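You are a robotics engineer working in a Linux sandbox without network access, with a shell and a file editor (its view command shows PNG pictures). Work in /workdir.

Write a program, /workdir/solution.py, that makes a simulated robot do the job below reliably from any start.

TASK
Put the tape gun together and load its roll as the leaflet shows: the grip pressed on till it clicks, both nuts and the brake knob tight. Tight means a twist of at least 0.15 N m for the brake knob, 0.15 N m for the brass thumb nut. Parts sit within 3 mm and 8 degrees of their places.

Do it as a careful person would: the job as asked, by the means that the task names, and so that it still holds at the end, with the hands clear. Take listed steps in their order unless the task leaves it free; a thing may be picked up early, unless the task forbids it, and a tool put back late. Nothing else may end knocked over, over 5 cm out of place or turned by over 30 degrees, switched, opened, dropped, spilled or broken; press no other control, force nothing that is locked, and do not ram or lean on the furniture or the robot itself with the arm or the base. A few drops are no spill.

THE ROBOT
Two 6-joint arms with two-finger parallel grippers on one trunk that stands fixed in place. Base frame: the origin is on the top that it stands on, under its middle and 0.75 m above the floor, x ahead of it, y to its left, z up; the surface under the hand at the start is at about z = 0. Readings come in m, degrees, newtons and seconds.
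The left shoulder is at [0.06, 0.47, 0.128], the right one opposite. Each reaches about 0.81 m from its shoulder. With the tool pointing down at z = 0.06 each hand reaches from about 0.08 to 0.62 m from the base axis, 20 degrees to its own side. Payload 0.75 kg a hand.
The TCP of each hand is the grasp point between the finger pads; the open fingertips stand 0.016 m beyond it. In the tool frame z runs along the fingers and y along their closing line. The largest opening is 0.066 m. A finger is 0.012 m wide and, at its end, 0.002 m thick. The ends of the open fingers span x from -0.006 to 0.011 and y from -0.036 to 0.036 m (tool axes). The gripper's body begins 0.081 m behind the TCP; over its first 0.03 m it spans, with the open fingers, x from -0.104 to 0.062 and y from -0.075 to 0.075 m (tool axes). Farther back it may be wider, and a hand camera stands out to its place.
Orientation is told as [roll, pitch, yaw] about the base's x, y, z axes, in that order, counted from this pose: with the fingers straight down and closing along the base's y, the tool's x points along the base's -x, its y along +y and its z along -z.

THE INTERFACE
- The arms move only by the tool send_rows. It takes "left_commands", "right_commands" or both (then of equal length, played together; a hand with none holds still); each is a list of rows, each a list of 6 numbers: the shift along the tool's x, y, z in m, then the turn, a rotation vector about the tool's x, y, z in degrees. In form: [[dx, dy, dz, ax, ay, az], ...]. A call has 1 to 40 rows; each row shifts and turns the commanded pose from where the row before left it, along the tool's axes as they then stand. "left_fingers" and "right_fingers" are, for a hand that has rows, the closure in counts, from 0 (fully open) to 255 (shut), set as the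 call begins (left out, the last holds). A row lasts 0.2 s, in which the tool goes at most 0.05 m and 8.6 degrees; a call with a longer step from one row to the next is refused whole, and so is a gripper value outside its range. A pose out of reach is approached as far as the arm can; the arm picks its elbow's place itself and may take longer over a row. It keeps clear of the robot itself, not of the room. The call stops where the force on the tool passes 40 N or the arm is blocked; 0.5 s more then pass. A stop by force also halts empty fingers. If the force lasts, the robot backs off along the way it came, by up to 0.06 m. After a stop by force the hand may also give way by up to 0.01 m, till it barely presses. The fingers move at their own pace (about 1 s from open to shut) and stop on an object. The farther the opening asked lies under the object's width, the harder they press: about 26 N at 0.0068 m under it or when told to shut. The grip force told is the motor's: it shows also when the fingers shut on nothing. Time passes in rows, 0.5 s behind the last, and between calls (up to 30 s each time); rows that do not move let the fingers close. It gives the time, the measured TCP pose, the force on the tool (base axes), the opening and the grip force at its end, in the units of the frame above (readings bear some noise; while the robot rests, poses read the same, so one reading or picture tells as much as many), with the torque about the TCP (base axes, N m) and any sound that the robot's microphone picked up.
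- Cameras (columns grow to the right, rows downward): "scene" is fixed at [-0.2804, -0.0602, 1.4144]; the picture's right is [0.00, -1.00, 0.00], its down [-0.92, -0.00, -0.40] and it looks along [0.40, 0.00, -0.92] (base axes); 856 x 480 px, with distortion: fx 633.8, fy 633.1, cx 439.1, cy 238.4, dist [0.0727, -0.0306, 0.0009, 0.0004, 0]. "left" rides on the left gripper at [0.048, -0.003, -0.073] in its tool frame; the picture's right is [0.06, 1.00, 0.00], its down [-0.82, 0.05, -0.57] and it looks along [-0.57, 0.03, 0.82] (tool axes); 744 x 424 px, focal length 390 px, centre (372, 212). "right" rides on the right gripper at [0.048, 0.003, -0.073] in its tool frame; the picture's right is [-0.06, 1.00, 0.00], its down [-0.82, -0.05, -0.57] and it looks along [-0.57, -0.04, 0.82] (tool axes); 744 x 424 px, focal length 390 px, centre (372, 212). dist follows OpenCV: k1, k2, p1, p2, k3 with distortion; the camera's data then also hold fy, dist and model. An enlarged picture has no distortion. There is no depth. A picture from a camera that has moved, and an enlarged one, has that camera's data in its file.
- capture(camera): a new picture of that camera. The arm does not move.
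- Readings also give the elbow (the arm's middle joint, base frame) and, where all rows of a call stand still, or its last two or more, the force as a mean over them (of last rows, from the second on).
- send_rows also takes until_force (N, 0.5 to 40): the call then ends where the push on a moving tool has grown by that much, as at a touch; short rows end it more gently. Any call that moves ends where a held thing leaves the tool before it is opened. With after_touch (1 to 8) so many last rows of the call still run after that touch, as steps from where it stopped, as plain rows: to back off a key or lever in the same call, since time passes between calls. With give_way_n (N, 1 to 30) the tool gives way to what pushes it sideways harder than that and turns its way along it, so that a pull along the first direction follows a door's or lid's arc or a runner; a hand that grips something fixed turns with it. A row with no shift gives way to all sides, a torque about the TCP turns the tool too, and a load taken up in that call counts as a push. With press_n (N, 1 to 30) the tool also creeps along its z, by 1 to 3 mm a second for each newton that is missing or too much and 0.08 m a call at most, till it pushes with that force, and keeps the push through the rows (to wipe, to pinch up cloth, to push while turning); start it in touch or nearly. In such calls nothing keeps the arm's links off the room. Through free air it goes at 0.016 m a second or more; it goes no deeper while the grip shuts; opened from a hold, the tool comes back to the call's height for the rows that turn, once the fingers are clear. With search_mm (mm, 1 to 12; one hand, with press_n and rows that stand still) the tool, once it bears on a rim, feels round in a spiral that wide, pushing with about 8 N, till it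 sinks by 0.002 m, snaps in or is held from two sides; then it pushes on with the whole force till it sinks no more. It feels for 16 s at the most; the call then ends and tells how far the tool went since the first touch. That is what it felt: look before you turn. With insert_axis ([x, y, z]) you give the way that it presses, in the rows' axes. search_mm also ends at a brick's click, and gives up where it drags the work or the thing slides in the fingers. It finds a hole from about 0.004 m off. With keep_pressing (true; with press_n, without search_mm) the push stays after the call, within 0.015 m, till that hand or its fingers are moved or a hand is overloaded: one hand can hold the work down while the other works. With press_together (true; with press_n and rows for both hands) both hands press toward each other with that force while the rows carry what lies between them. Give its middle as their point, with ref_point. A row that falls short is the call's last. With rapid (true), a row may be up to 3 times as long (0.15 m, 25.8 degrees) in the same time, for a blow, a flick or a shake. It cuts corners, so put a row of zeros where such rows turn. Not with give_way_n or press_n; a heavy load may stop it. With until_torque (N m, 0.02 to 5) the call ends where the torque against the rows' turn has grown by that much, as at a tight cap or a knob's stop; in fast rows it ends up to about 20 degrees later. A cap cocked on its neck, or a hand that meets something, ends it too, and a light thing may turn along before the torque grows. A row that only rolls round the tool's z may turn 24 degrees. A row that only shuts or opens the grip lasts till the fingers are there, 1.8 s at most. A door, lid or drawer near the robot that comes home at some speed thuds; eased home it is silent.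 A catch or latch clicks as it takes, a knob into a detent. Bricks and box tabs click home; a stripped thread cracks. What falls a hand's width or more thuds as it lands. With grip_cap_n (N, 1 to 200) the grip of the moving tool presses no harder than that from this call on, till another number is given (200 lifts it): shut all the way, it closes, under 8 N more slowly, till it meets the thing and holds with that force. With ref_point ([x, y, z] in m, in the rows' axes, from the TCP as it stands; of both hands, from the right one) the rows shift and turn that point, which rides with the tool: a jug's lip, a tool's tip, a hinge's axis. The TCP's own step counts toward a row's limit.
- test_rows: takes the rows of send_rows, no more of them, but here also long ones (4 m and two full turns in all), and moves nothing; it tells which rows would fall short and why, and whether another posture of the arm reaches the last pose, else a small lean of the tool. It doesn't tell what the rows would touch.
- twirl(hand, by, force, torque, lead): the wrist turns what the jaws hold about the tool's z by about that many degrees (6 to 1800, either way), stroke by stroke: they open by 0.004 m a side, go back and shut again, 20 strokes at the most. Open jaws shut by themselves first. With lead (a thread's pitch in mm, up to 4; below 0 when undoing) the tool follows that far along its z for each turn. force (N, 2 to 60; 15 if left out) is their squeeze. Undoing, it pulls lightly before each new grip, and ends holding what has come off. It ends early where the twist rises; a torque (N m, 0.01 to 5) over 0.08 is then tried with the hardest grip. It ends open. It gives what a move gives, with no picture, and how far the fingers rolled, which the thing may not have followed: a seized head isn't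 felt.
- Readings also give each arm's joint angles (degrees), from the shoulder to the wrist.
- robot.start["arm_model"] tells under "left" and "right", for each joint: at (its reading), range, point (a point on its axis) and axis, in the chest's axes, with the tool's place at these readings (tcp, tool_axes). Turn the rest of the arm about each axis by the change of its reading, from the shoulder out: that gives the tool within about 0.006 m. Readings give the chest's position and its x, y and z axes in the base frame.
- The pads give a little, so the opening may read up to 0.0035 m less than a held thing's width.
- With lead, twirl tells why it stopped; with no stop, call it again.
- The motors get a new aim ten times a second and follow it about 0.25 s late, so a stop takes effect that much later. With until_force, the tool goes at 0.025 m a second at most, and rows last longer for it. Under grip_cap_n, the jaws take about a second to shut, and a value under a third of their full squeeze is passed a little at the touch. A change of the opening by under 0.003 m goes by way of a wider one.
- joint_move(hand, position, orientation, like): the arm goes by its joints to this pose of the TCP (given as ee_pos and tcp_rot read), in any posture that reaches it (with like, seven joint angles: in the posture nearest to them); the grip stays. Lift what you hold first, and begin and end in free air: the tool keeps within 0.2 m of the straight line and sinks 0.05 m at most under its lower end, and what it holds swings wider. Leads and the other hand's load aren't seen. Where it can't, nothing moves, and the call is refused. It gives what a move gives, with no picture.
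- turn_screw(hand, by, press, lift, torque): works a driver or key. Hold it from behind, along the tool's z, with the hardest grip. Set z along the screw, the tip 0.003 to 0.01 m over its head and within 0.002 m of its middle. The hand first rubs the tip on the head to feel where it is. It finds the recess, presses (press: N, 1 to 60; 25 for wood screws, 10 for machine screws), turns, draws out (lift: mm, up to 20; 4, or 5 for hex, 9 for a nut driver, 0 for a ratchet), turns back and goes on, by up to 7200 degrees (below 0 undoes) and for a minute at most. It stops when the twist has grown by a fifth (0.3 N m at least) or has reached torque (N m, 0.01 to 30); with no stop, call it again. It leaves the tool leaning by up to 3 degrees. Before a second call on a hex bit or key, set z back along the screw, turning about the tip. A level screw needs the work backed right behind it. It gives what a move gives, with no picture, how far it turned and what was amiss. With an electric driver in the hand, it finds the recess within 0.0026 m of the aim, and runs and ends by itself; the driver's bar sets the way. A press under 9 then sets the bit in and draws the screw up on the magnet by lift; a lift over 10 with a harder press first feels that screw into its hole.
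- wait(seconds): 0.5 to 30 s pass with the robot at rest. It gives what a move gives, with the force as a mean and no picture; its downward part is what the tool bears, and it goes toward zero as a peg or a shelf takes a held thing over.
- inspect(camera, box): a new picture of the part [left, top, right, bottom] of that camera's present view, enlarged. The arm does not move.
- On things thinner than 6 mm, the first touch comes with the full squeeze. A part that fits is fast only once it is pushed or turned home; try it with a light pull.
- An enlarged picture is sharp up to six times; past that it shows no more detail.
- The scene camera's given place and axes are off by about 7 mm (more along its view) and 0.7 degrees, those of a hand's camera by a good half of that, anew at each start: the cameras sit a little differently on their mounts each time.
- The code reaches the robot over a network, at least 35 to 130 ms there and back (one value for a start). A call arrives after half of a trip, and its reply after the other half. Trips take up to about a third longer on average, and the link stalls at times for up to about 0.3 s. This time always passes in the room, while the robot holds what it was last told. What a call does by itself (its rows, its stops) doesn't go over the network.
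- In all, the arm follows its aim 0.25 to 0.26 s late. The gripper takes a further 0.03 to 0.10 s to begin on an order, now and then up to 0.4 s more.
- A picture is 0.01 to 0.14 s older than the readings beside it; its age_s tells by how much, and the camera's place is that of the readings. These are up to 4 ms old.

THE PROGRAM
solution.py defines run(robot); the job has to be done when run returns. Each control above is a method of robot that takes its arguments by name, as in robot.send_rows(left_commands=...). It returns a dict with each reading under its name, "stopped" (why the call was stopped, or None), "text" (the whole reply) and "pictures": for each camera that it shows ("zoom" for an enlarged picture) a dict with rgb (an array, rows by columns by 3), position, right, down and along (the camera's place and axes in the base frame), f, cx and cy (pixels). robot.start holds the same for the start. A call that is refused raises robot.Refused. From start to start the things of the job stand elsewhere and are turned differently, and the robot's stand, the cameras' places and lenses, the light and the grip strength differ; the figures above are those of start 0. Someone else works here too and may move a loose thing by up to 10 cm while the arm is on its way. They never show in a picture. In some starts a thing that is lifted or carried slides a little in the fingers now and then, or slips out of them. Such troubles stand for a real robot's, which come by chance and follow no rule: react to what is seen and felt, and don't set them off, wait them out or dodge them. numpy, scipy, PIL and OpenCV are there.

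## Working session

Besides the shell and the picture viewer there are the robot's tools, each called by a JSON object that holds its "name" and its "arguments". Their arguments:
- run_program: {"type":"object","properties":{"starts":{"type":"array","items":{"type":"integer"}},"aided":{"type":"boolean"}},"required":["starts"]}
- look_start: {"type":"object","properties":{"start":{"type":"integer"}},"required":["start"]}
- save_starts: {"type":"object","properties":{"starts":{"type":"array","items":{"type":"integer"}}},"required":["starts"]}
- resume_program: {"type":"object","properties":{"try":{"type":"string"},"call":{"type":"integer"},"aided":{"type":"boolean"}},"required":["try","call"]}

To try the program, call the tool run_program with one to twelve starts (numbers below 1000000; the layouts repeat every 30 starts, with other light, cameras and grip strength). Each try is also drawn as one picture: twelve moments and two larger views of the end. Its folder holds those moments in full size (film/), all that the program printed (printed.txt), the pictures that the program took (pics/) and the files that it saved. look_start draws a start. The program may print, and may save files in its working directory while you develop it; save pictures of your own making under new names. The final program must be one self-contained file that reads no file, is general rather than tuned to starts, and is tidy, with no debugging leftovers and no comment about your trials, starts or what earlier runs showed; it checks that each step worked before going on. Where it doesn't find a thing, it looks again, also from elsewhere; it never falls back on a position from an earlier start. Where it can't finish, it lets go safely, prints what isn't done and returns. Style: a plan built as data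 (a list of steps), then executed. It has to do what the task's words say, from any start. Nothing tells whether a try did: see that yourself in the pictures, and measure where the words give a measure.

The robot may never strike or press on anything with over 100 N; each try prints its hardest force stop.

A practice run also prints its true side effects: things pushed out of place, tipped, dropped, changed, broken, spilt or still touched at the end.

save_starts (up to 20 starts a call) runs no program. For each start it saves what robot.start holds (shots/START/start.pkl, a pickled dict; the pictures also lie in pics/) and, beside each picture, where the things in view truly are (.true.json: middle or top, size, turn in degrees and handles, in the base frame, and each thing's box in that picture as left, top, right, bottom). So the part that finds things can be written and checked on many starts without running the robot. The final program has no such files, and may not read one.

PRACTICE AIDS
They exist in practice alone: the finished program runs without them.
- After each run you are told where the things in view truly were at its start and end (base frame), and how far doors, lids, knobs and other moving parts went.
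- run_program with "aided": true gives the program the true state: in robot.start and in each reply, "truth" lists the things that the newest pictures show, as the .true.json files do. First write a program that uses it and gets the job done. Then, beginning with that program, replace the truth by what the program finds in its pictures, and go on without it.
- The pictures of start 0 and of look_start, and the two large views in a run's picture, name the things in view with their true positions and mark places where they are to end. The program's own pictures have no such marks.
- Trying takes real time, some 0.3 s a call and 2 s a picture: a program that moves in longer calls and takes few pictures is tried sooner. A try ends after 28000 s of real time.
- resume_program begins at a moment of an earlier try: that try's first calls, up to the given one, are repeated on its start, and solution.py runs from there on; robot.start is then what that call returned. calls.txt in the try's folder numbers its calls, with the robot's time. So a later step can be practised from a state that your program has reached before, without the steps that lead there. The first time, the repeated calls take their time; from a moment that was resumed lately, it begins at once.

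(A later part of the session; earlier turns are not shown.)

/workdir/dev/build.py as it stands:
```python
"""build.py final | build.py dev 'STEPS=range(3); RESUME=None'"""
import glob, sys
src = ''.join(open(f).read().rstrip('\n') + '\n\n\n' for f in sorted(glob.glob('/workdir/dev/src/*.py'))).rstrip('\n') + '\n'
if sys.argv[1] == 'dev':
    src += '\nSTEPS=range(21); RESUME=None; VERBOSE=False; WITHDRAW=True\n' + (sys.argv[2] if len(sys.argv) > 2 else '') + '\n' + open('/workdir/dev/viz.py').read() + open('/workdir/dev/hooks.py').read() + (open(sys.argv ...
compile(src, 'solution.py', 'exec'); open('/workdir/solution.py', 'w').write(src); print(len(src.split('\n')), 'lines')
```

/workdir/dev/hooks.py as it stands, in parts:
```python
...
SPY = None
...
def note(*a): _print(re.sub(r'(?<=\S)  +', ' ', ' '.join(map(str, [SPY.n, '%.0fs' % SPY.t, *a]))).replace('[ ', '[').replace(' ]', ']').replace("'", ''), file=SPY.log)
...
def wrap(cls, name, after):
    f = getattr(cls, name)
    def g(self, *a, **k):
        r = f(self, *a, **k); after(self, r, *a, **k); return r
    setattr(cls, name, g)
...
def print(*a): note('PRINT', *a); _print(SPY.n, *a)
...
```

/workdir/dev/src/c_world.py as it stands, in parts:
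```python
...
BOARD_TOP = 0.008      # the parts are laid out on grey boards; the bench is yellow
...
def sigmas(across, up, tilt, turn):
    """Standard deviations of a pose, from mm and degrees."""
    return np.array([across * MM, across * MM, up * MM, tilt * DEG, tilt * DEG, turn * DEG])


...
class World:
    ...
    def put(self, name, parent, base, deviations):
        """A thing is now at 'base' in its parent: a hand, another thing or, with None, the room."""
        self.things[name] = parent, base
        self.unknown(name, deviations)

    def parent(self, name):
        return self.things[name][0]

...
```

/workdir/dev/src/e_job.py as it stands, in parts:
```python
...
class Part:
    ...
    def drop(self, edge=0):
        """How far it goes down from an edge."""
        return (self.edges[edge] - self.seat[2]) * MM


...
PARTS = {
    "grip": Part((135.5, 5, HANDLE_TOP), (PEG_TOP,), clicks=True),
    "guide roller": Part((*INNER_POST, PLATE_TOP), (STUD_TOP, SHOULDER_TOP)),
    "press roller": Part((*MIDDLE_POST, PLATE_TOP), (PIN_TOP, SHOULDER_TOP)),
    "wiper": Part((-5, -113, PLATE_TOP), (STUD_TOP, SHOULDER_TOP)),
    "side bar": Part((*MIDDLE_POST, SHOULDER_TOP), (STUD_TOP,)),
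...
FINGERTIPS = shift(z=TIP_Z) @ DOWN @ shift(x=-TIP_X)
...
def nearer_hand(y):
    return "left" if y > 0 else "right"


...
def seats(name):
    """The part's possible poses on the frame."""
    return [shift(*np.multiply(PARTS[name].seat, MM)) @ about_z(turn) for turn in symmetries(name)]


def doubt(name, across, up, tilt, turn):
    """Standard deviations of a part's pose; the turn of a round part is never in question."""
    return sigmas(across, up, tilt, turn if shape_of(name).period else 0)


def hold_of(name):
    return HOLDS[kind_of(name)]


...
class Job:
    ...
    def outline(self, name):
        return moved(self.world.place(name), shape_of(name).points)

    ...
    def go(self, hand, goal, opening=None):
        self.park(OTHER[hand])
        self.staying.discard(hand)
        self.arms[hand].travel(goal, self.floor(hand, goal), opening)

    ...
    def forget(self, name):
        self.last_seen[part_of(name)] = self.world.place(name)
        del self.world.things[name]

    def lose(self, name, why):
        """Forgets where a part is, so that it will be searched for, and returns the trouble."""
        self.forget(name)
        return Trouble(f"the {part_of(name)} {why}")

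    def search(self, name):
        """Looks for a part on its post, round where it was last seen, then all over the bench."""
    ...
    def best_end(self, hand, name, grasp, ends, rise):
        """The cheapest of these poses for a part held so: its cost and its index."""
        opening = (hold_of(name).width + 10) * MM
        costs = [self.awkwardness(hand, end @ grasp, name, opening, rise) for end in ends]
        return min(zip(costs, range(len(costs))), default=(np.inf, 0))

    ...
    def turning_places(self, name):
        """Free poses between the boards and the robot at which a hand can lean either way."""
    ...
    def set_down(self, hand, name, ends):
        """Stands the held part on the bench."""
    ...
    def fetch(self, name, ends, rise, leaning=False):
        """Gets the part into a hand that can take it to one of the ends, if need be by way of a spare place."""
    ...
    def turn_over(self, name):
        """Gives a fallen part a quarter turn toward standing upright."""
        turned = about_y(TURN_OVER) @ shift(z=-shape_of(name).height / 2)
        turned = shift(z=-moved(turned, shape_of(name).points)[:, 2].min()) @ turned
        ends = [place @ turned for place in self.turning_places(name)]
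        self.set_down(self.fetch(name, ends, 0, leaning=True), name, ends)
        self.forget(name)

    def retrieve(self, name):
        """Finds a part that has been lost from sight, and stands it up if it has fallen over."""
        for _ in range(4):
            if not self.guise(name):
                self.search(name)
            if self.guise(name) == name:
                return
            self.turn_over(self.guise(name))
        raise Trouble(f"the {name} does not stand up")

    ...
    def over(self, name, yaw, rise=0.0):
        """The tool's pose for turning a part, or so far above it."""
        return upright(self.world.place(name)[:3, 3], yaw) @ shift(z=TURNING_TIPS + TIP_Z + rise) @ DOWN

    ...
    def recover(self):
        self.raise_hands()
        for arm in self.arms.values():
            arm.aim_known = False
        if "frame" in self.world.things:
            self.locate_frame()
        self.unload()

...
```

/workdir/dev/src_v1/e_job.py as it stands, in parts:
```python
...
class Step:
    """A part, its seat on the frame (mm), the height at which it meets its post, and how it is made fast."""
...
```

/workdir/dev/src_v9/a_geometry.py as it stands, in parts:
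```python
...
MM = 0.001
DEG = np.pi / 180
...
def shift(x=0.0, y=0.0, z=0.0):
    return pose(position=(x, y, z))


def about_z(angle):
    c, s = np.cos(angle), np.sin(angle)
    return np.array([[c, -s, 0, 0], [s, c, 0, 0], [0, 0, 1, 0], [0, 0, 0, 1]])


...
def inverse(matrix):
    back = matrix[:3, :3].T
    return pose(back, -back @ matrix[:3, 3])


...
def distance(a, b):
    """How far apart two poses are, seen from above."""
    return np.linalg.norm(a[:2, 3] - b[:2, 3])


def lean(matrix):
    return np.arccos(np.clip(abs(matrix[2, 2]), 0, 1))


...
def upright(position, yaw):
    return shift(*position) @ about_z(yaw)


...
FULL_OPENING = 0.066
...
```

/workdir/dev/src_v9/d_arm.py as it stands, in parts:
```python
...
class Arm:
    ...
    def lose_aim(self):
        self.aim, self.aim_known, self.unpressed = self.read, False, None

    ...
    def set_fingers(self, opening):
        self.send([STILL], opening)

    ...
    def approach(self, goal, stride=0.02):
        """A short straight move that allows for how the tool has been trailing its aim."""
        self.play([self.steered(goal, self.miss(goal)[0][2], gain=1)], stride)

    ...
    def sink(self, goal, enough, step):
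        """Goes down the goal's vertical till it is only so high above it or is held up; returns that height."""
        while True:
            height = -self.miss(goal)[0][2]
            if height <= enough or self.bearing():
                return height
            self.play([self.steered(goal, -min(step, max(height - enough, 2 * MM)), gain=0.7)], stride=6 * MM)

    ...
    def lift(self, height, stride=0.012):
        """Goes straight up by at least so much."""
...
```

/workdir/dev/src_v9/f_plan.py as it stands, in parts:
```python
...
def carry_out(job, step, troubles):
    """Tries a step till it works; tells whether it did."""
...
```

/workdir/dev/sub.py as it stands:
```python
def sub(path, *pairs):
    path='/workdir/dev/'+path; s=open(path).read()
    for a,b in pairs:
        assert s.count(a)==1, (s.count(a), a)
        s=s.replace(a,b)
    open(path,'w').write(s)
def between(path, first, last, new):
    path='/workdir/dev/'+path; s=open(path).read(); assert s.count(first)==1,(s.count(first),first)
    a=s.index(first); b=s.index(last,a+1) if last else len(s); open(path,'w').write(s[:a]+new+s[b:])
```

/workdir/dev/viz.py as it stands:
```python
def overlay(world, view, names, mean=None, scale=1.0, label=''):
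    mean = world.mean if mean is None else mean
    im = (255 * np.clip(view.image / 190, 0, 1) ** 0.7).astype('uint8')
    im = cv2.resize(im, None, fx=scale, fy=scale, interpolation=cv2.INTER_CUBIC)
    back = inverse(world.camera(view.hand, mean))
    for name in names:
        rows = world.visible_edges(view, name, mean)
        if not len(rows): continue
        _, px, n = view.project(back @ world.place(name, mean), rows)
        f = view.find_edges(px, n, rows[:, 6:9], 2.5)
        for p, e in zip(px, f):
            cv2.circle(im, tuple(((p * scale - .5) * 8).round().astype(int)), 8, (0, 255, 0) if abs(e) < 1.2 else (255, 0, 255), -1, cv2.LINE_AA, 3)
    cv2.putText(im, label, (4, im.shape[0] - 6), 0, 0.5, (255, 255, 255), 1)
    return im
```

```bash
cd /workdir; rm -rf dev/src_v10; cp -r dev/src dev/src_v10; sed -n '14,160p' dev/src/b_shapes.py; sed -n '254,330p' dev/src/b_shapes.py
```

```text
def circle(radius, x=0.0, y=0.0, corners=48):
    angles = np.arange(corners) * 2 * np.pi / corners
    return np.c_[x + radius * np.cos(angles), y + radius * np.sin(angles)]


def hull(*outlines):
    points = np.vstack(outlines)
    return points[ConvexHull(points).vertices]


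def rectangle(x0, y0, x1, y1, rounding=0.0):
    if not rounding:
        return np.array([[x0, y0], [x1, y0], [x1, y1], [x0, y1]], float)
    return hull(*[circle(rounding, x, y, 16)
                  for x, y in rectangle(x0 + rounding, y0 + rounding, x1 - rounding, y1 - rounding)])


def planes_round(points):
    """The faces of the convex body round these points, as rows of normal and offset."""
    return np.unique(ConvexHull(points).equations.round(6), axis=0)


def edge_rows(points, tangents, tint, weight, rough=0.0):
    """Edge samples: place, direction (with the inside on its left), colour step, weight and roughness."""
    rows = np.empty((len(points), 11))
    rows[:, :3], rows[:, 3:6], rows[:, 6:9], rows[:, 9], rows[:, 10] = points, tangents, tint, weight, rough
    return rows


def walk_round(corners, step):
    """Evenly spaced points on a closed outline, and its direction at each."""
    sides = np.roll(corners, -1, 0) - corners
    lengths = np.linalg.norm(sides, axis=1)
    ends = np.cumsum(lengths)
    count = max(12, round(ends[-1] / step))
    along = (np.arange(count) + 0.5) * ends[-1] / count
    side = np.searchsorted(ends, along)
    tangents = sides[side] / lengths[side, None]
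    return corners[side] + sides[side] - tangents * (ends[side] - along)[:, None], tangents


class Rim:
    """A level outline that shows from everywhere above, as that of a bore."""
    planes = None

    def __init__(self, outline, z, tint=DARK, step=1.5, weight=1.0, rough=0.0):
        self.corners, self.top, self.tint, self.weight = outline * MM, z * MM, tint, weight
        self.step, self.rough = step * MM, rough * MM
        self.xy, tangents = walk_round(self.corners, self.step)
        self.normals = tangents[:, ::-1] * (1, -1)

    def level_edge(self, chosen, z, tint, weight, outward=0.0):
        normals = self.normals[chosen]
        points = np.c_[self.xy[chosen] + normals * np.reshape(outward, (-1, 1)), np.broadcast_to(z, len(normals))]
        return edge_rows(points, np.c_[-normals[:, 1], normals[:, 0], np.zeros(len(normals))], tint, weight, self.rough)

    def edges(self, eye):
        return self.level_edge(slice(None), self.top, self.tint, self.weight)


class Well(Rim):
    """The mouth of an open bore: from afar it is dark where one looks through it to the ground."""

    def edges(self, eye):
        ground = self.xy + (self.xy - eye[:2]) * self.top / (eye[2] - self.top)
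        through = np.hypot(*ground.T) < np.hypot(*self.xy.T) + 1.2 * MM
        return self.level_edge(through & (eye[2] > 0.155), self.top, self.tint, self.weight)


class Prism(Rim):
    """An upright body whose edges may be rounded (soft). The weights tell how far its near
    top edge (crease), near bottom edge (foot), far top edge and flanks are trusted."""

    def __init__(self, outline, bottom, top, tint=ANY, step=3.0, soft=0.0, crease=0.0, foot=1.0, far=1.0,
                 flank=1.0, rough=0.0):
        super().__init__(outline, top, tint, step, rough=rough)
        sides = np.roll(self.corners, -1, 0) - self.corners
        self.side_normals = sides[:, ::-1] * (1, -1) / np.linalg.norm(sides, axis=1, keepdims=True)
        self.bottom, self.soft = bottom * MM, soft * MM
        self.crease, self.foot, self.far, self.flank = crease, foot, far, flank
        every = 3 if len(self.corners) >= 48 else 1
        wide, narrow = self.corners[::every], (self.corners - self.soft * self.side_normals)[::every]
        layers = zip((narrow, wide, wide, narrow),
                     (self.bottom, self.bottom + self.soft, self.top - self.soft, self.top))
        self.planes = planes_round(np.vstack([np.c_[ring, np.full(len(ring), z)] for ring, z in layers]))

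    def points(self):
        return np.vstack([np.c_[self.xy, np.full(len(self.xy), z)] for z in (self.bottom, self.top)])

    def edges(self, eye):
        ahead = ((eye[:2] - self.xy) * self.normals).sum(1) + self.soft
        near = ahead > 0
        rows = [self.level_edge(near, self.top, ANY, self.crease)]
        for chosen, z, weight in (~near, self.top - self.soft, self.far), (near, self.bottom + self.soft, self.foot):
            slope = np.arctan2(-ahead[chosen], eye[2] - z)
            rows.append(self.level_edge(chosen, z + self.soft * np.sin(slope), self.tint, weight,
                                        self.soft * (np.cos(slope) - 1)))
        facing = ((eye[:2] - self.corners) * self.side_normals).sum(1) > 0
        heights = np.arange(self.bottom + self.soft + self.step, self.top - self.soft - self.step / 2, self.step)
        for corner in np.flatnonzero(facing != np.roll(facing, 1)):
            points = np.c_[np.tile(self.corners[corner], (len(heights), 1)), heights]
            rows.append(edge_rows(points, (0, 0, -1 if facing[corner] else 1), self.tint, self.flank, self.rough))
        return np.vstack(rows)


class Barrel:
    """A cylinder that lies along x with its axis at height z. Only its outline is trusted."""

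    def __init__(self, radius, x0, x1, z, tint=ANY, step=2.0, rough=0.0):
        self.corners = np.vstack([np.c_[np.full(24, x), circle(radius, 0, z, 24)] for x in (x0, x1)]) * MM
        self.planes, self.tint, self.step, self.rough = planes_round(self.corners), tint, step * MM, rough * MM

    def points(self):
        return self.corners

    def edges(self, eye):
        rays = self.corners - eye
        ahead = rays.mean(0)
        right = np.cross(ahead, (1, 0, 0))
        picture = rays @ np.c_[right, np.cross(right, ahead)] / (rays @ ahead)[:, None]
        outline = self.corners[ConvexHull(picture).vertices]
        return edge_rows(*walk_round(outline, self.step), self.tint, 1, self.rough)


class Finger:
    """One finger (side +1 or -1) in the tool's frame, with the block it grows from."""

    def __init__(self, side, opening):
        def place(points):
            return (np.array(points, float) * MM + (0, opening / 2, 0)) * (1, side, 1)

        near, far, outer = (8.4, 0, 16), (-1.65, 0, 16), (8.4, 1.65, 16)
        far_root, outer_root = (-22.9, 5.85, -44), (20.3, 28.2, -44)
        self.planes = planes_round(place([near, far, outer, (-1.65, 1.65, 16), far_root, outer_root,
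                                          (20.3, 5.85, -44), (-22.9, 28.2, -44)]))
        self.root = planes_round(place([(x, y, z) for x in (-23, 23) for y in (5, 50) for z in (-68, -40)]))
        rows = []
        for a, b, shares in ((outer_root, outer, np.linspace(0.35, 0.96, 16)), (near, far, np.linspace(0.2, 0.8, 8)),
                             (far, far_root, np.linspace(0.04, 0.9, 16))):
            a, b = place([a, b])
            rows.append(edge_rows(a + np.outer(shares, b - a), side * (b - a) / np.linalg.norm(b - a), BLACK, 1))
        self.rows = np.vstack(rows)


@dataclass
        *[arm_of_bar(*end) for end in BAR_ENDS],
        *[Rim(circle(3.5, *end), 6, ANY, weight=0.7) for end in [(0, 0)] + BAR_ENDS], period=360),
    "nut": Shape(
        Paint(8, 12.5, BRASS, -0.55),
        Prism(circle(12), 4.9, 12.3, step=2, crease=1, foot=0.5, rough=0.25),
        Prism(circle(7), 0, 4.9, foot=0, far=0, flank=0), Rim(circle(3.2), 13, ANY, step=1)),
    "washer": Shape(
        Paint(12, 4, (-0.8, -0.35), -0.4),
        Prism(circle(20), 0, 4, GREEN, step=2.5, flank=0), Rim(circle(4.3), 4, ANY, weight=0.5)),
    "hub": Shape(
        Paint(7.7, 53, (0.7, -0.65), -0.1),
        Prism(circle(45), 0, 3, step=4, flank=0),
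        Prism(circle(11), 3, 53, step=2, crease=0.7, foot=0, flank=0), Rim(circle(4.3), 53)),
    "roll": Shape(
        Paint(48, 48, (0.4, -0.57), -0.35),
        Prism(circle(55), 0, 48, step=5, crease=0.5, foot=0.5), Rim(circle(41), 48, PALE, step=4),
        Rim(circle(38), 48, ANY, step=4, weight=0.5)),
    "disc": Shape(
        Paint(28, 3, (0, 0), 0.3),
        Prism(circle(43), 0, 3, PALE, step=4, flank=0),
        Prism(circle(12), 3, 10, step=2.5, foot=0, far=0.5, flank=0), Rim(circle(4.3), 10)),
    "spring": Shape(
        Paint(5.8, 11.5, (0, 0), 0.15),
        Prism(circle(6.7), 0.2, 11.8, STEEL, step=1, soft=1.1, flank=0.5, rough=0.2),
        Well(circle(4.9), 11.6, step=0.7, rough=0.45)),
    "knob": Shape(
        Paint(10, 16, (-0.08, 0.11), -1.0),
        Prism(KNOB_OUTLINE, 4.4, 15.6, DARK, step=2, foot=0.5, flank=0),
        Prism(circle(8), 0, 4.4, foot=0, far=0, flank=0), Rim(circle(4.3), 16, step=1), period=60),
    # Parts that have fallen over; on its side, a part has its top toward x.
    "nut upside down": Shape(
        Paint(5, 13, BRASS, -0.55),
        Prism(circle(12), 0.7, 8.1, step=2, crease=1, foot=0.5, rough=0.25),
        Prism(circle(7), 8.1, 13, step=2, crease=1, foot=0, far=0.5, flank=0), Rim(circle(3.2), 13, ANY, step=1)),
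    "nut on its side": Shape(
        Paint(2.5, 23, BRASS, -0.3),
        Barrel(12, -3.7, 3.7, 12, rough=0.25), Barrel(7, -8.6, -3.7, 12, step=1.2), period=360),
    "knob upside down": Shape(
        Paint(11, 12, (-0.08, 0.11), -1.0),
        Prism(KNOB_OUTLINE[::-1, ::-1], 0.4, 11.6, DARK, step=2, foot=0.5, flank=0),
        Prism(circle(8), 11.6, 16, step=2, crease=1, foot=0.5, far=0.5, flank=0), Rim(circle(4.3), 16, ANY, step=1),
        period=60),
    "knob on its side": Shape(
        Paint(4, 31, (-0.08, 0.11), -1.0),
        Barrel(16.9, -5.6, 5.6, 16, BLACK, rough=1), Barrel(8, -10, -5.6, 16, BLACK, step=1.2), period=360),
    "spring on its side": Shape(
        Paint(4, 12, (0, 0), 0.15), Barrel(6.1, -5.7, 5.7, 6.7, STEEL, step=1, rough=0.35), period=180),
    "guide roller on its side": Shape(Paint(4, 17, (0, 0), 0.35), Barrel(9.1, -26, 26, 9.1), period=180),
    "press roller on its side": Shape(
        Paint(8, 30, (-0.07, 0.11), -1.05), Barrel(16, -26, 26, 16, DARK, step=2.5), period=180),
    "wiper on its side": Shape(
        Paint(12, 16.6, (0.2, -1.05), -0.1),
        Prism(rectangle(-26.1, -24.8, 26.1, 24.8), 0, 16.6, step=2.5, soft=0.3, crease=0.5, foot=0.7),
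        Prism(rectangle(-23.6, -21.8, 23.7, -19.5), 16.3, 38, step=2.5, foot=0), period=360),
}
FALLS = (" upside down", " on its side")
# These may end up propped on a peg or an edge.
BROAD = ("grip", "wiper", "wiper on its side", "side bar", "washer", "hub", "roll", "disc")


def kind_of(name):
    return re.sub("first |second ", "", name)


def shape_of(name):
    return SHAPES[kind_of(name)]


def part_of(name):
    return re.sub("|".join(FALLS), "", name)


def guises(name):
    """The names of a part as it stands, and as it may lie after a fall."""
    return [name] + [name + fall for fall in FALLS if kind_of(name + fall) in SHAPES]
```

```bash
cd /workdir; sed -n '/def sink/,/^$/p;/def approach/,/^$/p;/def settle/,/^$/p;/def set_fingers/,/^$/p' dev/src/d_arm.py; sed -n '/^def distance/,/^$/p;/^def stance/,/^$/p;/^def upright/,/^$/p;/^def at_height/,/^$/p' dev/src/a_geometry.py
python3 - <<'E'
exec(open('/workdir/dev/sub.py').read())
import os; os.chdir('/workdir/dev')
sub('src/e_job.py',
('''    def retrieve(self, name):
        """Finds a part that has been lost from sight, and stands it up if it has fallen over."""
        for _ in range(4):
            if not self.guise(name):
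                self.search(name)
            if self.guise(name) == name:
                return
            self.turn_over(self.guise(name))
''','''    def dislodge(self, name):
        """Pinches a small part that may lean on an edge, and lets it down on the open bench to lie flat."""
        world, opening = self.world, (hold_of(name).width + 16) * MM
        place = upright((*self.outline(name).mean(0)[:2], BOARD_TOP), 0)
        hand = nearer_hand(place[1, 3])
        arm, grasp = self.arms[hand], shift(z=1.5 * MM) @ FINGERTIPS
        turned = [place @ about_z(yaw * DEG) for yaw in range(0, 360, 15)]
        goal = turned[self.best_end(hand, name, grasp, turned, 0.04)[1]] @ grasp
        self.go(hand, shift(z=0.05) @ goal, FULL_OPENING)
        arm.set_fingers(opening)
        arm.approach(shift(z=0.03) @ goal)
        arm.sink(goal, 1 * MM, 6 * MM)
        arm.set_fingers(0)
        world.put(name, hand, inverse(grasp), doubt(name, 2, 2, 2, 2))
        arm.lift(0.03)
        if arm.opening < 3 * MM:
            raise self.lose(name, "was missed by the fingers")
        self.set_down(hand, name, self.turning_places(name))
        self.forget(name)

    def retrieve(self, name):
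        """Finds a part that has been lost from sight, and stands it up if it has fallen over."""
        for _ in range(5):
            if not self.guise(name):
                self.search(name)
            guise = self.guise(name)
            if guise == name:
                return
            elsewhere = [failed for failed in self.failed_grips if distance(failed, self.world.place(guise)) > 0.04]
            if PARTS[name].pitch and len(elsewhere) < len(self.failed_grips):
                self.failed_grips = elsewhere
                self.dislodge(guise)
            else:
                self.turn_over(guise)
'''))
E
cat > dev/x/lean.py <<'E'

_restore = restore
CASES = {106: ('038_start116', (0.2147, -0.1558)), 102: ('038_start88', (0.2172, -0.1207)), 107: ('038_start73', (0.2084, -0.181))}
def restore(robot, path):
    t = robot.start['time']; run, spot = CASES[min(CASES, key=lambda k: abs(k - t))]
    job = _restore(robot, f'/workdir/runs/{run}/state_fi.pkl'); note(run, t)
    job.disturbed.add('nut'); job.forget('first nut'); job.last_seen['first nut'] = shift(*spot, 0.1); job.staying.discard('right')
    for arm in job.arms.values(): arm.lose_aim()
    return job
def custom(job):
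    global TRIES
    TRIES = 4
    job.recover()
    ok = carry_out(job, Step('nut', Job.retrieve, 'first nut'), (Trouble, SPY.Refused))
    print('OK' if ok else 'FAILED', [(t.get('tilt'), t['centre']) for t in SPY.truth or [] if 'nut' in t['name']])
wrap(Job, 'dislodge', lambda self, r, name: print('dislodged', name))
wrap(Job, 'turn_over', lambda self, r, name: print('turned over', name))
E
python3 dev/build.py dev "RESUME='x'" dev/x/lean.py; for s in 116 88 73; do sed -n '49,53p' runs/038_start$s/calls.txt | tr '\n' ';'; echo; done
```

```text
    def set_fingers(self, opening):
        self.send([STILL], opening)

    def approach(self, goal, stride=0.02):
        """A short straight move that allows for how the tool has been trailing its aim."""
        self.play([self.steered(goal, self.miss(goal)[0][2], gain=1)], stride)

    def settle(self, goal, across=0.6 * MM, up=1.5 * MM, tries=8):
        """Creeps onto the goal."""
        for attempt in range(tries):
            offset, turn = self.miss(goal)
            if np.linalg.norm(offset[:2]) < across and abs(offset[2]) < up and np.linalg.norm(turn) < 0.8 * DEG:
                return
            if offset[2] < -up and self.bearing():
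                return
            stuck = attempt > 0 and abs(offset[2]) > up
            aim = self.steered(goal, 0.6 * offset[2] + stuck * np.sign(offset[2]) * 1.5 * MM)
            self.shake(aim) if attempt else self.play([aim])

    def sink(self, goal, enough, step):
        """Goes down the goal's vertical till it is only so high above it or is held up; returns that height."""
        while True:
            height = -self.miss(goal)[0][2]
            if height <= enough or self.bearing():
                return height
            self.play([self.steered(goal, -min(step, max(height - enough, 2 * MM)), gain=0.7)], stride=6 * MM)

def distance(a, b):
    """How far apart two poses are, seen from above."""
    return np.linalg.norm(a[:2, 3] - b[:2, 3])

def upright(position, yaw):
    return shift(*position) @ about_z(yaw)

def stance(matrix):
    """A thing's pose, levelled unless it clearly leans."""
    return matrix if lean(matrix) > 2.5 * DEG else levelled(matrix)

def at_height(matrix, z):
    return shift(z=z - matrix[2, 3]) @ matrix

2098 lines
49 102.1 s send_rows;50 103.7 s send_rows;51 104.7 s send_rows;52 106.0 s send_rows;53 107.0 s send_rows;
49 100.3 s send_rows;50 101.3 s send_rows;51 102.4 s send_rows;52 103.4 s send_rows;53 104.3 s send_rows;
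49 103.3 s send_rows;50 104.6 s send_rows;51 105.6 s send_rows;52 106.8 s send_rows;53 107.7 s send_rows;
```

```bash
cd /workdir; sed -i 's/self.world.place(guise)) > 0.04\]/self.world.place(guise)) > 0.03]/' dev/src/e_job.py; python3 dev/build.py dev "RESUME='x'" dev/x/lean.py
```

```text
2098 lines
```

{"name": "resume_program", "arguments": {"try": "038_start116", "call": 52, "aided": true}}

```text
start 116: the program ran to its end; ended at 154 s after 21 calls; force stops 0; side effects: none; picture: runs/039_start116/film.png
truly, at the start (base frame, m): tape gun frame middle [0.266, 0.012, 0.048], turned -85.0 degrees; green brake washer middle [0.301, 0.208, 0.018], turned -99.0 degrees; orange roll hub middle [0.179, 0.238, 0.035], turned -99.0 degrees; brown tape roll middle [0.308, 0.334, 0.032], turned -99.0 degrees; white retaining disc middle [0.194, 0.367, 0.013], turned -99.0 degrees; brake spring middle [0.2, -0.34, 0.014], turned -90.0 degrees; black press roller middle [0.373, -0.19, 0.034], turned -90.0 degrees; white guide roller middle [0.373, -0.245, 0.034], turned -90.0 degrees; yellow tape wiper middle [0.365, -0.334, 0.034], turned -90.0 degrees; blue side bar middle [0.299, -0.21, 0.019], turned -90.0 degrees; brake knob middle [0.198, -0.287, 0.016], turned -90.0 degrees; brass thumb nut middle [0.2, -0.18, 0.015], turned -90.0 degrees; brass thumb nut middle [0.2, -0.23, 0.015], turned -90.0 degrees; red grip shell middle [0.259, -0.317, 0.016], turned -90.0 degrees; roller board middle [0.285, -0.265, 0.011], turned -90.0 degrees; tape gun leaflet middle [0.556, -0.327, 0.133], turned -96.0 degrees
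truly, at the end (base frame, m): tape gun frame middle [0.266, 0.012, 0.048], turned -85.0 degrees; green brake washer middle [0.301, 0.208, 0.018], turned -99.0 degrees; orange roll hub middle [0.179, 0.238, 0.035], turned -99.0 degrees; brown tape roll middle [0.308, 0.334, 0.032], turned -99.0 degrees; white retaining disc middle [0.194, 0.367, 0.013], turned -99.0 degrees; brake spring middle [0.2, -0.34, 0.014], turned -90.0 degrees; black press roller middle [0.373, -0.19, 0.034], turned -90.0 degrees; white guide roller middle [0.373, -0.245, 0.034], turned -90.0 degrees; yellow tape wiper middle [0.365, -0.334, 0.034], turned -90.0 degrees; blue side bar middle [0.299, -0.21, 0.019], turned -90.0 degrees; brake knob middle [0.198, -0.287, 0.016], turned -90.0 degrees; brass thumb nut middle [0.2, -0.18, 0.015], turned -90.0 degrees; brass thumb nut middle [0.217, -0.149, 0.011], turned -88.0 degrees; red grip shell middle [0.259, -0.317, 0.016], turned -90.0 degrees; roller board middle [0.285, -0.265, 0.011], turned -90.0 degrees; reel board middle [0.249, 0.293, 0.012], turned -99.0 degrees
53 OK [(0, [0.2, -0.18, 0.015]), (54, [0.217, -0.149, 0.011])]
```

```bash
cd /workdir; python3 - <<'E'
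exec(open('/workdir/dev/sub.py').read())
import os; os.chdir('/workdir/dev')
sub('src/e_job.py',
('''        """Finds a part that has been lost from sight, and stands it up if it has fallen over."""
''','''        """Finds a part that has been lost from sight, and stands it up if it has fallen over.
        A dropped nut or knob that has eluded the fingers where it lies is moved first."""
'''),
('''            if guise == name:
                return
            elsewhere''','''            dropped = name in self.origin and self.world.parent(guise) is None
            elsewhere'''),
('''            if PARTS[name].pitch and len(elsewhere) < len(self.failed_grips):
                self.failed_grips = elsewhere
                self.dislodge(guise)
''','''            if dropped and PARTS[name].pitch and len(elsewhere) < len(self.failed_grips):
                self.failed_grips = elsewhere
                self.dislodge(guise)
            elif guise == name:
                return
'''))
sub('x/lean.py', ("job.disturbed.add('nut');", "job.disturbed.add('nut'); job.origin['first nut'] = job.world.place('first nut');"),
("Step('nut', Job.retrieve, 'first nut')", "Step('nut', grab, 'first nut')"),
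("def custom(job):", """def grab(job, name):
    job.retrieve(name); job.fetch(name, [job.world.place('frame') @ seat for seat in seats(name)], PARTS[name].drop() + 0.02)
def custom(job):"""))
E
python3 dev/build.py dev "RESUME='x'" dev/x/lean.py
```

```text
2102 lines
```

{"name": "resume_program", "arguments": {"try": "038_start116", "call": 52, "aided": true}}

```text
start 116: the program ran to its end; ended at 243 s after 71 calls; force stops 0; side effects: gun nut1 is still touched; picture: runs/040_start116/film.png
truly, at the start (base frame, m): tape gun frame middle [0.266, 0.012, 0.048], turned -85.0 degrees; green brake washer middle [0.301, 0.208, 0.018], turned -99.0 degrees; orange roll hub middle [0.179, 0.238, 0.035], turned -99.0 degrees; brown tape roll middle [0.308, 0.334, 0.032], turned -99.0 degrees; white retaining disc middle [0.194, 0.367, 0.013], turned -99.0 degrees; brake spring middle [0.2, -0.34, 0.014], turned -90.0 degrees; black press roller middle [0.373, -0.19, 0.034], turned -90.0 degrees; white guide roller middle [0.373, -0.245, 0.034], turned -90.0 degrees; yellow tape wiper middle [0.365, -0.334, 0.034], turned -90.0 degrees; blue side bar middle [0.299, -0.21, 0.019], turned -90.0 degrees; brake knob middle [0.198, -0.287, 0.016], turned -90.0 degrees; brass thumb nut middle [0.2, -0.18, 0.015], turned -90.0 degrees; brass thumb nut middle [0.2, -0.23, 0.015], turned -90.0 degrees; red grip shell middle [0.259, -0.317, 0.016], turned -90.0 degrees; roller board middle [0.285, -0.265, 0.011], turned -90.0 degrees; tape gun leaflet middle [0.556, -0.327, 0.133], turned -96.0 degrees
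truly, at the end (base frame, m): tape gun frame middle [0.266, 0.012, 0.048], turned -85.0 degrees; green brake washer middle [0.301, 0.208, 0.018], turned -99.0 degrees; orange roll hub middle [0.179, 0.238, 0.035], turned -99.0 degrees; brown tape roll middle [0.308, 0.334, 0.032], turned -99.0 degrees; white retaining disc middle [0.194, 0.367, 0.013], turned -99.0 degrees; brake spring middle [0.201, -0.345, 0.014], turned -89.0 degrees; black press roller middle [0.372, -0.192, 0.034], turned -89.0 degrees; white guide roller middle [0.372, -0.247, 0.034], turned -89.0 degrees; yellow tape wiper middle [0.366, -0.336, 0.034], turned -89.0 degrees; blue side bar middle [0.298, -0.213, 0.019], turned -89.0 degrees; brake knob middle [0.198, -0.292, 0.016], turned -89.0 degrees; brass thumb nut middle [0.196, -0.191, 0.051], turned -89.0 degrees; brass thumb nut middle [0.055, -0.193, 0.007], turned -15.0 degrees; red grip shell middle [0.26, -0.321, 0.016], turned -89.0 degrees; roller board middle [0.285, -0.268, 0.011], turned -89.0 degrees; reel board middle [0.249, 0.293, 0.012], turned -99.0 degrees
truly, parts that move: free end of the packing tape roll turns from -10 (shut) to 178 (open) degrees: 0 at the start, 0 to 0 on the way, 0 at the end
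66 nut: the first nut has slipped in the fingers
75 nut: the right arm was stopped: stopped in row 12 (right hand): the held thing left the tool; the commanded pose is now the measured one
103 OK [(2, [0.196, -0.191, 0.05]), (180, [0.055, -0.193, 0.007])]
```

```bash
cd /workdir; grep -E "discover|PRINT|fingers|sink|lift" runs/040_start116/log.txt | cut -c1-150
```

```text
36 110s fingers 12.0 -> 12.1 0.0
37 112s lift 40 z 172.3 push -11.8
38 114s fingers 66.0 -> 65.6 0.1
45 123s discover right first nut False [0.63/33, 0.38/16, 0.76/57] 
47 137s discover right first nut on its side True 0.71/48 [211. -153.1 0.7] est-true [-6. -4.1 3.7] tilt est 0.2 true 54 yaw -88.0
49 151s discover right first nut on its side True 0.84/70 [213.2 -149.1 3.3] est-true [-3.8 -0.1 6.3] tilt est 0.1 true 54 yaw -88.0
51 155s discover right first nut on its side True 0.88/58 [214.4 -149.4 2.7] est-true [-2.6 -0.4 5.7] tilt est 0.2 true 54 yaw -88.0
53 161s discover right first nut on its side True 0.84/69 [215.6 -149.3 1.7] est-true [-1.4 -0.3 4.7] tilt est 0.0 true 54 yaw -88.0
56 164s fingers 36.0 -> 35.4 0.1
61 170s sink miss [0.3 -0.3 -4.] turn [0.2 0.2 0.1] push -0.4 aside [-1.3 0.8] w 35.4 F [0.6 0.7 1.7]
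64 172s fingers 0.0 -> 22.9 20.8
65 174s lift 25 z 58.9 push -16.2
66 174s PRINT nut: the first nut has slipped in the fingers
75 194s PRINT nut: the right arm was stopped: stopped in row 12 (right hand): the held thing left the tool; the commanded pose is now the measured one
78 197s fingers 12.0 -> 12.1 0.1
79 199s lift 40 z 104.6 push -8.9
80 200s fingers 66.0 -> 66.0 0.1
85 209s discover right first nut True 0.97/63 [202.2 -187.1 1.3] est-true [4.2 -2.1 -6.7] tilt est 0.2 true 0 yaw -89.0
87 223s discover right first nut True 0.99/72 [198.3 -186.7 7.] est-true [0.3 -1.7 -1.] tilt est 0.3 true 0 yaw -89.0
89 227s discover right first nut True 1.00/72 [196.8 -186.8 8.1] est-true [-1.2 -1.8 0.1] tilt est 0.1 true 0 yaw -89.0
91 231s discover right first nut True 0.93/67 [196.8 -186.5 7.9] est-true [-1.2 -1.5 -0.1] tilt est 0.1 true 0 yaw -89.0
94 234s fingers 36.0 -> 36.1 0.1
98 238s sink miss [-0.4 -0.5 -2.5] turn [-0.1 0. -0.3] push 0.1 aside [-0.5 0.] w 36.1 F [0.3 0.7 2.2]
101 241s fingers 0.0 -> 23.1 21.1
102 242s lift 25 z 61.3 push -13.3
103 242s PRINT OK [(2, [0.196, -0.191, 0.05]), (180, [0.055, -0.193, 0.007])]
```

```bash
cd /workdir; python3 - <<'E'
exec(open('/workdir/dev/sub.py').read())
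import os; os.chdir('/workdir/dev')
sub('x/lean.py', ("job.disturbed.add('nut');", "job.disturbed.add('nut'); job.failed_grips.append(shift(0.22, -0.145));"),
("Step('nut', grab, 'first nut')", "Step('nut', grab, 'first nut')"),
("    job.retrieve(name); job.fetch(name, [job.world.place('frame') @ seat for seat in seats(name)], PARTS[name].drop() + 0.02)", "    job.turn_over = lambda guise: (print('would turn over', guise), job.world.put(name, None, np.eye(4), sigmas(1, 1, 1, 1))); job.retrieve(name)"))
E
python3 dev/build.py dev "RESUME='x'" dev/x/lean.py
```

```text
2102 lines
```

{"name": "resume_program", "arguments": {"try": "038_start116", "call": 52, "aided": true}}

```text
start 116: the program ran to its end; ended at 156 s after 23 calls; force stops 0; side effects: none; picture: runs/041_start116/film.png
truly, at the start (base frame, m): tape gun frame middle [0.266, 0.012, 0.048], turned -85.0 degrees; green brake washer middle [0.301, 0.208, 0.018], turned -99.0 degrees; orange roll hub middle [0.179, 0.238, 0.035], turned -99.0 degrees; brown tape roll middle [0.308, 0.334, 0.032], turned -99.0 degrees; white retaining disc middle [0.194, 0.367, 0.013], turned -99.0 degrees; brake spring middle [0.2, -0.34, 0.014], turned -90.0 degrees; black press roller middle [0.373, -0.19, 0.034], turned -90.0 degrees; white guide roller middle [0.373, -0.245, 0.034], turned -90.0 degrees; yellow tape wiper middle [0.365, -0.334, 0.034], turned -90.0 degrees; blue side bar middle [0.299, -0.21, 0.019], turned -90.0 degrees; brake knob middle [0.198, -0.287, 0.016], turned -90.0 degrees; brass thumb nut middle [0.2, -0.18, 0.015], turned -90.0 degrees; brass thumb nut middle [0.2, -0.23, 0.015], turned -90.0 degrees; red grip shell middle [0.259, -0.317, 0.016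], turned -90.0 degrees; roller board middle [0.285, -0.265, 0.011], turned -90.0 degrees; tape gun leaflet middle [0.556, -0.327, 0.133], turned -96.0 degrees
truly, at the end (base frame, m): tape gun frame middle [0.266, 0.012, 0.048], turned -85.0 degrees; green brake washer middle [0.301, 0.208, 0.018], turned -99.0 degrees; orange roll hub middle [0.179, 0.238, 0.035], turned -99.0 degrees; brown tape roll middle [0.308, 0.334, 0.032], turned -99.0 degrees; white retaining disc middle [0.194, 0.367, 0.013], turned -99.0 degrees; black press roller middle [0.373, -0.19, 0.034], turned -90.0 degrees; white guide roller middle [0.373, -0.245, 0.034], turned -90.0 degrees; yellow tape wiper middle [0.365, -0.334, 0.034], turned -90.0 degrees; blue side bar middle [0.299, -0.21, 0.019], turned -90.0 degrees; brake knob middle [0.198, -0.287, 0.016], turned -90.0 degrees; brass thumb nut middle [0.2, -0.18, 0.015], turned -90.0 degrees; brass thumb nut middle [0.217, -0.149, 0.011], turned -88.0 degrees; red grip shell middle [0.259, -0.317, 0.016], turned -90.0 degrees; roller board middle [0.285, -0.265, 0.011], turned -90.0 degrees; reel board middle [0.249, 0.293, 0.012], turned -99.0 degrees; packing tape roll middle [0.334, 0.513, 0.024], turned -97.0 degrees
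truly, parts that move: free end of the packing tape roll turns from -10 (shut) to 178 (open) degrees: 0 at the start, 0 to 0 on the way, 0 at the end
55 OK [(0, [0.2, -0.18, 0.015]), (54, [0.217, -0.149, 0.011])]
```

{"name": "resume_program", "arguments": {"try": "038_start88", "call": 51, "aided": true}}

```text
start 88: the program ran to its end; ended at 223 s after 49 calls; force stops 0; side effects: none; picture: runs/042_start88/film.png
truly, at the start (base frame, m): tape gun frame middle [0.272, 0.021, 0.048], turned -88.0 degrees; green brake washer middle [0.325, 0.198, 0.018], turned -93.0 degrees; orange roll hub middle [0.201, 0.215, 0.035], turned -93.0 degrees; brown tape roll middle [0.319, 0.324, 0.032], turned -93.0 degrees; white retaining disc middle [0.202, 0.345, 0.013], turned -93.0 degrees; brake spring middle [0.193, -0.341, 0.014], turned -83.0 degrees; black press roller middle [0.347, -0.172, 0.034], turned -83.0 degrees; white guide roller middle [0.354, -0.226, 0.034], turned -83.0 degrees; yellow tape wiper middle [0.356, -0.316, 0.034], turned -83.0 degrees; blue side bar middle [0.276, -0.2, 0.019], turned -83.0 degrees; brake knob middle [0.185, -0.289, 0.016], turned -83.0 degrees; brass thumb nut middle [0.174, -0.182, 0.015], turned -83.0 degrees; brass thumb nut middle [0.18, -0.232, 0.015], turned -83.0 degrees; red grip shell middle [0.249, -0.311, 0.016], turned -83.0 degrees; roller board middle [0.269, -0.256, 0.011], turned -83.0 degrees; tape gun leaflet middle [0.532, -0.306, 0.133], turned -94.0 degrees
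truly, at the end (base frame, m): tape gun frame middle [0.272, 0.021, 0.048], turned -88.0 degrees; green brake washer middle [0.325, 0.198, 0.018], turned -93.0 degrees; orange roll hub middle [0.201, 0.215, 0.035], turned -93.0 degrees; brown tape roll middle [0.319, 0.324, 0.032], turned -93.0 degrees; white retaining disc middle [0.202, 0.345, 0.013], turned -93.0 degrees; brake spring middle [0.194, -0.346, 0.014], turned -82.0 degrees; black press roller middle [0.345, -0.174, 0.034], turned -82.0 degrees; white guide roller middle [0.352, -0.229, 0.034], turned -82.0 degrees; yellow tape wiper middle [0.357, -0.318, 0.034], turned -82.0 degrees; blue side bar middle [0.275, -0.204, 0.019], turned -82.0 degrees; brake knob middle [0.185, -0.294, 0.016], turned -82.0 degrees; brass thumb nut middle [0.172, -0.187, 0.015], turned -82.0 degrees; brass thumb nut middle [0.071, -0.162, 0.007], turned 143.0 degrees; red grip shell middle [0.249, -0.315, 0.016], turned -82.0 degrees; reel board middle [0.264, 0.276, 0.012], turned -93.0 degrees; roller board middle [0.268, -0.261, 0.011], turned -82.0 degrees
74 dislodged first nut on its side
81 would turn over first nut upside down
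81 OK [(0, [0.172, -0.187, 0.015]), (180, [0.071, -0.162, 0.007])]
```

```bash
cd /workdir; grep -hE "discover|PRINT|fingers|sink|lift|Error" runs/04[12]_start*/log.txt | cut -c1-150
```

```text
36 110s fingers 12.0 -> 12.1 0.0
37 112s lift 40 z 172.3 push -11.8
38 114s fingers 66.0 -> 65.6 0.1
45 123s discover right first nut on its side True 0.86/49 [200.5 -183.2 4.9] est-true [0.5 -3.2 -3.1] tilt est 0.0 true 0 yaw -90.0
47 137s discover right first nut on its side True 0.98/42 [198.7 -181.8 5.] est-true [-1.3 -1.8 -3.] tilt est 0.1 true 0 yaw -90.0
49 140s discover right first nut on its side True 0.96/44 [197.7 -180.5 6.4] est-true [-2.3 -0.5 -1.6] tilt est 0.0 true 0 yaw -90.0
51 146s discover right first nut on its side True 0.95/40 [201.2 -180.5 3.1] est-true [1.2 -0.5 -4.9] tilt est 0.0 true 0 yaw -90.0
53 152s discover right first nut True 0.99/72 [198.1 -182.5 7.5] est-true [-1.9 -2.5 -0.5] tilt est 0.1 true 0 yaw -90.0
55 156s discover right first nut True 1.00/72 [198.9 -181.8 8.2] est-true [-1.1 -1.8 0.2] tilt est 0.2 true 0 yaw -90.0
55 156s PRINT OK [(0, [0.2, -0.18, 0.015]), (54, [0.217, -0.149, 0.011])]
36 106s fingers 12.0 -> 12.2 0.1
37 108s lift 40 z 172.2 push -12.2
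38 110s fingers 66.0 -> 66.1 0.0
45 118s discover right first nut False [0.50/37, 0.33/16, 0.61/51] 
47 132s discover right first nut True 0.70/51 [220.2 -139.4 9.7] est-true [-0.8 3.6 11.7] tilt est 0.2 true 154 yaw 122.0
49 148s discover right first nut on its side True 0.87/48 [218.8 -143. 2.3] est-true [-2.2 -0. 4.3] tilt est 0.2 true 154 yaw 122.0
51 152s discover right first nut on its side True 0.84/46 [222.5 -142.1 1.] est-true [1.5 0.9 3.] tilt est 0.2 true 154 yaw 122.0
53 157s discover right first nut on its side True 0.91/51 [222.4 -143.5 -1.4] est-true [1.4 -0.5 0.6] tilt est 0.0 true 154 yaw 122.0
55 162s discover right first nut on its side True 0.80/49 [223.6 -149.7 -5.8] est-true [2.6 -6.7 -3.8] tilt est 0.0 true 154 yaw 122.0
57 168s fingers 40.0 -> 39.9 0.0
65 177s sink miss [-0.7 -0.2 -1.] turn [-0.1 0.2 -0.] push -0.4 aside [-0.9 0.8] w 39.9 F [0.8 0.5 1.7]
66 178s fingers 0.0 -> 20.1 33.4
67 180s lift 30 z 63.3 push -16.6
70 184s sink miss [0.7 -0. -8.8] turn [-0.1 0. -0.1] push 2.2 aside [0.5 0.9] w 20.1 F [0.5 -0.9 11.3]
72 188s fingers 30.1 -> 30.0 0.1
73 189s lift 36 z 73.2 push -12.1
74 190s fingers 66.0 -> 66.1 0.0
74 190s PRINT dislodged first nut on its side
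76 192s discover right first nut upside down True 0.99/87 [73. -162.5 3.8] est-true [2. -0.5 3.8] tilt est 0.1 true 180 yaw 143.0
78 206s discover right first nut upside down True 0.97/87 [72.7 -162.7 1.6] est-true [1.7 -0.7 1.6] tilt est 0.1 true 180 yaw 143.0
81 223s discover right first nut upside down True 0.95/84 [72. -163.6 2.] est-true [1. -1.6 2.] tilt est 0.0 true 180 yaw 143.0
81 223s PRINT would turn over first nut upside down
81 223s PRINT OK [(0, [0.172, -0.187, 0.015]), (180, [0.071, -0.162, 0.007])]
```

```bash
cd /workdir; python3 - <<'E'
exec(open('/workdir/dev/sub.py').read())
import os; os.chdir('/workdir/dev')
sub('src/e_job.py', ("dropped = name in self.origin and self.world.parent(guise) is None", "dropped = (name in self.origin or guise != name) and self.world.parent(guise) is None"))
E
rm -rf dev/src_v10; cp -r dev/src dev/src_v10; python3 dev/build.py final; python3 dev/lint.py solution.py | grep -v "unused local"; cp solution.py dev/final_v10.py; diff -r dev/src_v9 dev/src; grep -nE "open\(|pickle|truth|/workdir" solution.py
```

```text
1969 lines
long lines []
diff -r dev/src_v9/c_world.py dev/src/c_world.py
323c323,324
<                         best = worth, name, trial
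---
>                         if not (disturbed and (trial.faint(view, name) or trial.dull(view, name))):
>                             best = worth, name, trial
331a333,348
> 
>     def faint(self, view, name):
>         """Whether a thing's outline is too weak to be told from the grain of the picture and of the wood."""
>         points = moved(self.place(name), self.visible_edges(view, name, self.mean)[:, :3])
>         pixels = view.pixels(moved(inverse(self.camera(view.hand)), points))
>         soft = cv2.GaussianBlur(view.image, None, 1.0)
>         change = np.sqrt(sum(np.square(cv2.Sobel(soft, cv2.CV_32F, 1 - k, k)).sum(2) for k in (0, 1)))
>         return not len(pixels) or np.median(view.colours(pixels[None], change)) < 3 * np.median(change)
> 
>     def dull(self, view, name):
>         """Whether a brass part lacks its colour; a board's rail has much the outline of a nut on its side."""
>         shape = shape_of(name)
>         inside = 0.65 * shape.points + 0.35 * shape.points.mean(0)
>         pixels = view.pixels(moved(inverse(self.camera(view.hand)) @ self.place(name), inside))
>         red, _, blue = np.median(view.colours(pixels[None])[0], axis=0)
>         return shape.paint.hue == BRASS and blue > 0.57 * red
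diff -r dev/src_v9/e_job.py dev/src/e_job.py
513a514,533
>     def dislodge(self, name):
>         """Pinches a small part that may lean on an edge, and lets it down on the open bench to lie flat."""
>         world, opening = self.world, (hold_of(name).width + 16) * MM
>         place = upright((*self.outline(name).mean(0)[:2], BOARD_TOP), 0)
>         hand = nearer_hand(place[1, 3])
>         arm, grasp = self.arms[hand], shift(z=1.5 * MM) @ FINGERTIPS
>         turned = [place @ about_z(yaw * DEG) for yaw in range(0, 360, 15)]
>         goal = turned[self.best_end(hand, name, grasp, turned, 0.04)[1]] @ grasp
>         self.go(hand, shift(z=0.05) @ goal, FULL_OPENING)
>         arm.set_fingers(opening)
>         arm.approach(shift(z=0.03) @ goal)
>         arm.sink(goal, 1 * MM, 6 * MM)
>         arm.set_fingers(0)
>         world.put(name, hand, inverse(grasp), doubt(name, 2, 2, 2, 2))
>         arm.lift(0.03)
>         if arm.opening < 3 * MM:
>             raise self.lose(name, "was missed by the fingers")
>         self.set_down(hand, name, self.turning_places(name))
>         self.forget(name)
> 
515,516c535,537
<         """Finds a part that has been lost from sight, and stands it up if it has fallen over."""
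<         for _ in range(4):
---
>         """Finds a part that has been lost from sight, and stands it up if it has fallen over.
>         A dropped nut or knob that has eluded the fingers where it lies is moved first."""
>         for _ in range(5):
519c540,546
<             if self.guise(name) == name:
---
>             guise = self.guise(name)
>             dropped = (name in self.origin or guise != name) and self.world.parent(guise) is None
>             elsewhere = [failed for failed in self.failed_grips if distance(failed, self.world.place(guise)) > 0.03]
>             if dropped and PARTS[name].pitch and len(elsewhere) < len(self.failed_grips):
>                 self.failed_grips = elsewhere
>                 self.dislodge(guise)
>             elif guise == name:
521c548,549
<             self.turn_over(self.guise(name))
---
>             else:
>                 self.turn_over(guise)
766c794
<         """Looks the finished tape gun over."""
---
>         """Looks the finished tape gun over, and afresh from close by at any part that seems out of place."""
771,773c799,805
<         wrong = [name for name in PARTS if name in shown and not self.in_place(name, screwed_down=True)]
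<         if wrong or "frame" not in shown:
<             raise Trouble(f"not in place: {', '.join(wrong) or 'frame'}")
---
>         missing = [name for name in PARTS if name not in self.assembly()]
>         if missing or "frame" not in shown:
>             raise Trouble(f"not in sight: {', '.join(missing) or 'frame'}")
>         for name in PARTS:
>             if name in shown and not self.in_place(name, screwed_down=True):
>                 self.world.loosen(name, doubt(name, 1, 2, 2, 5))
>                 self.check(hand, name, screwed_down=True)
```

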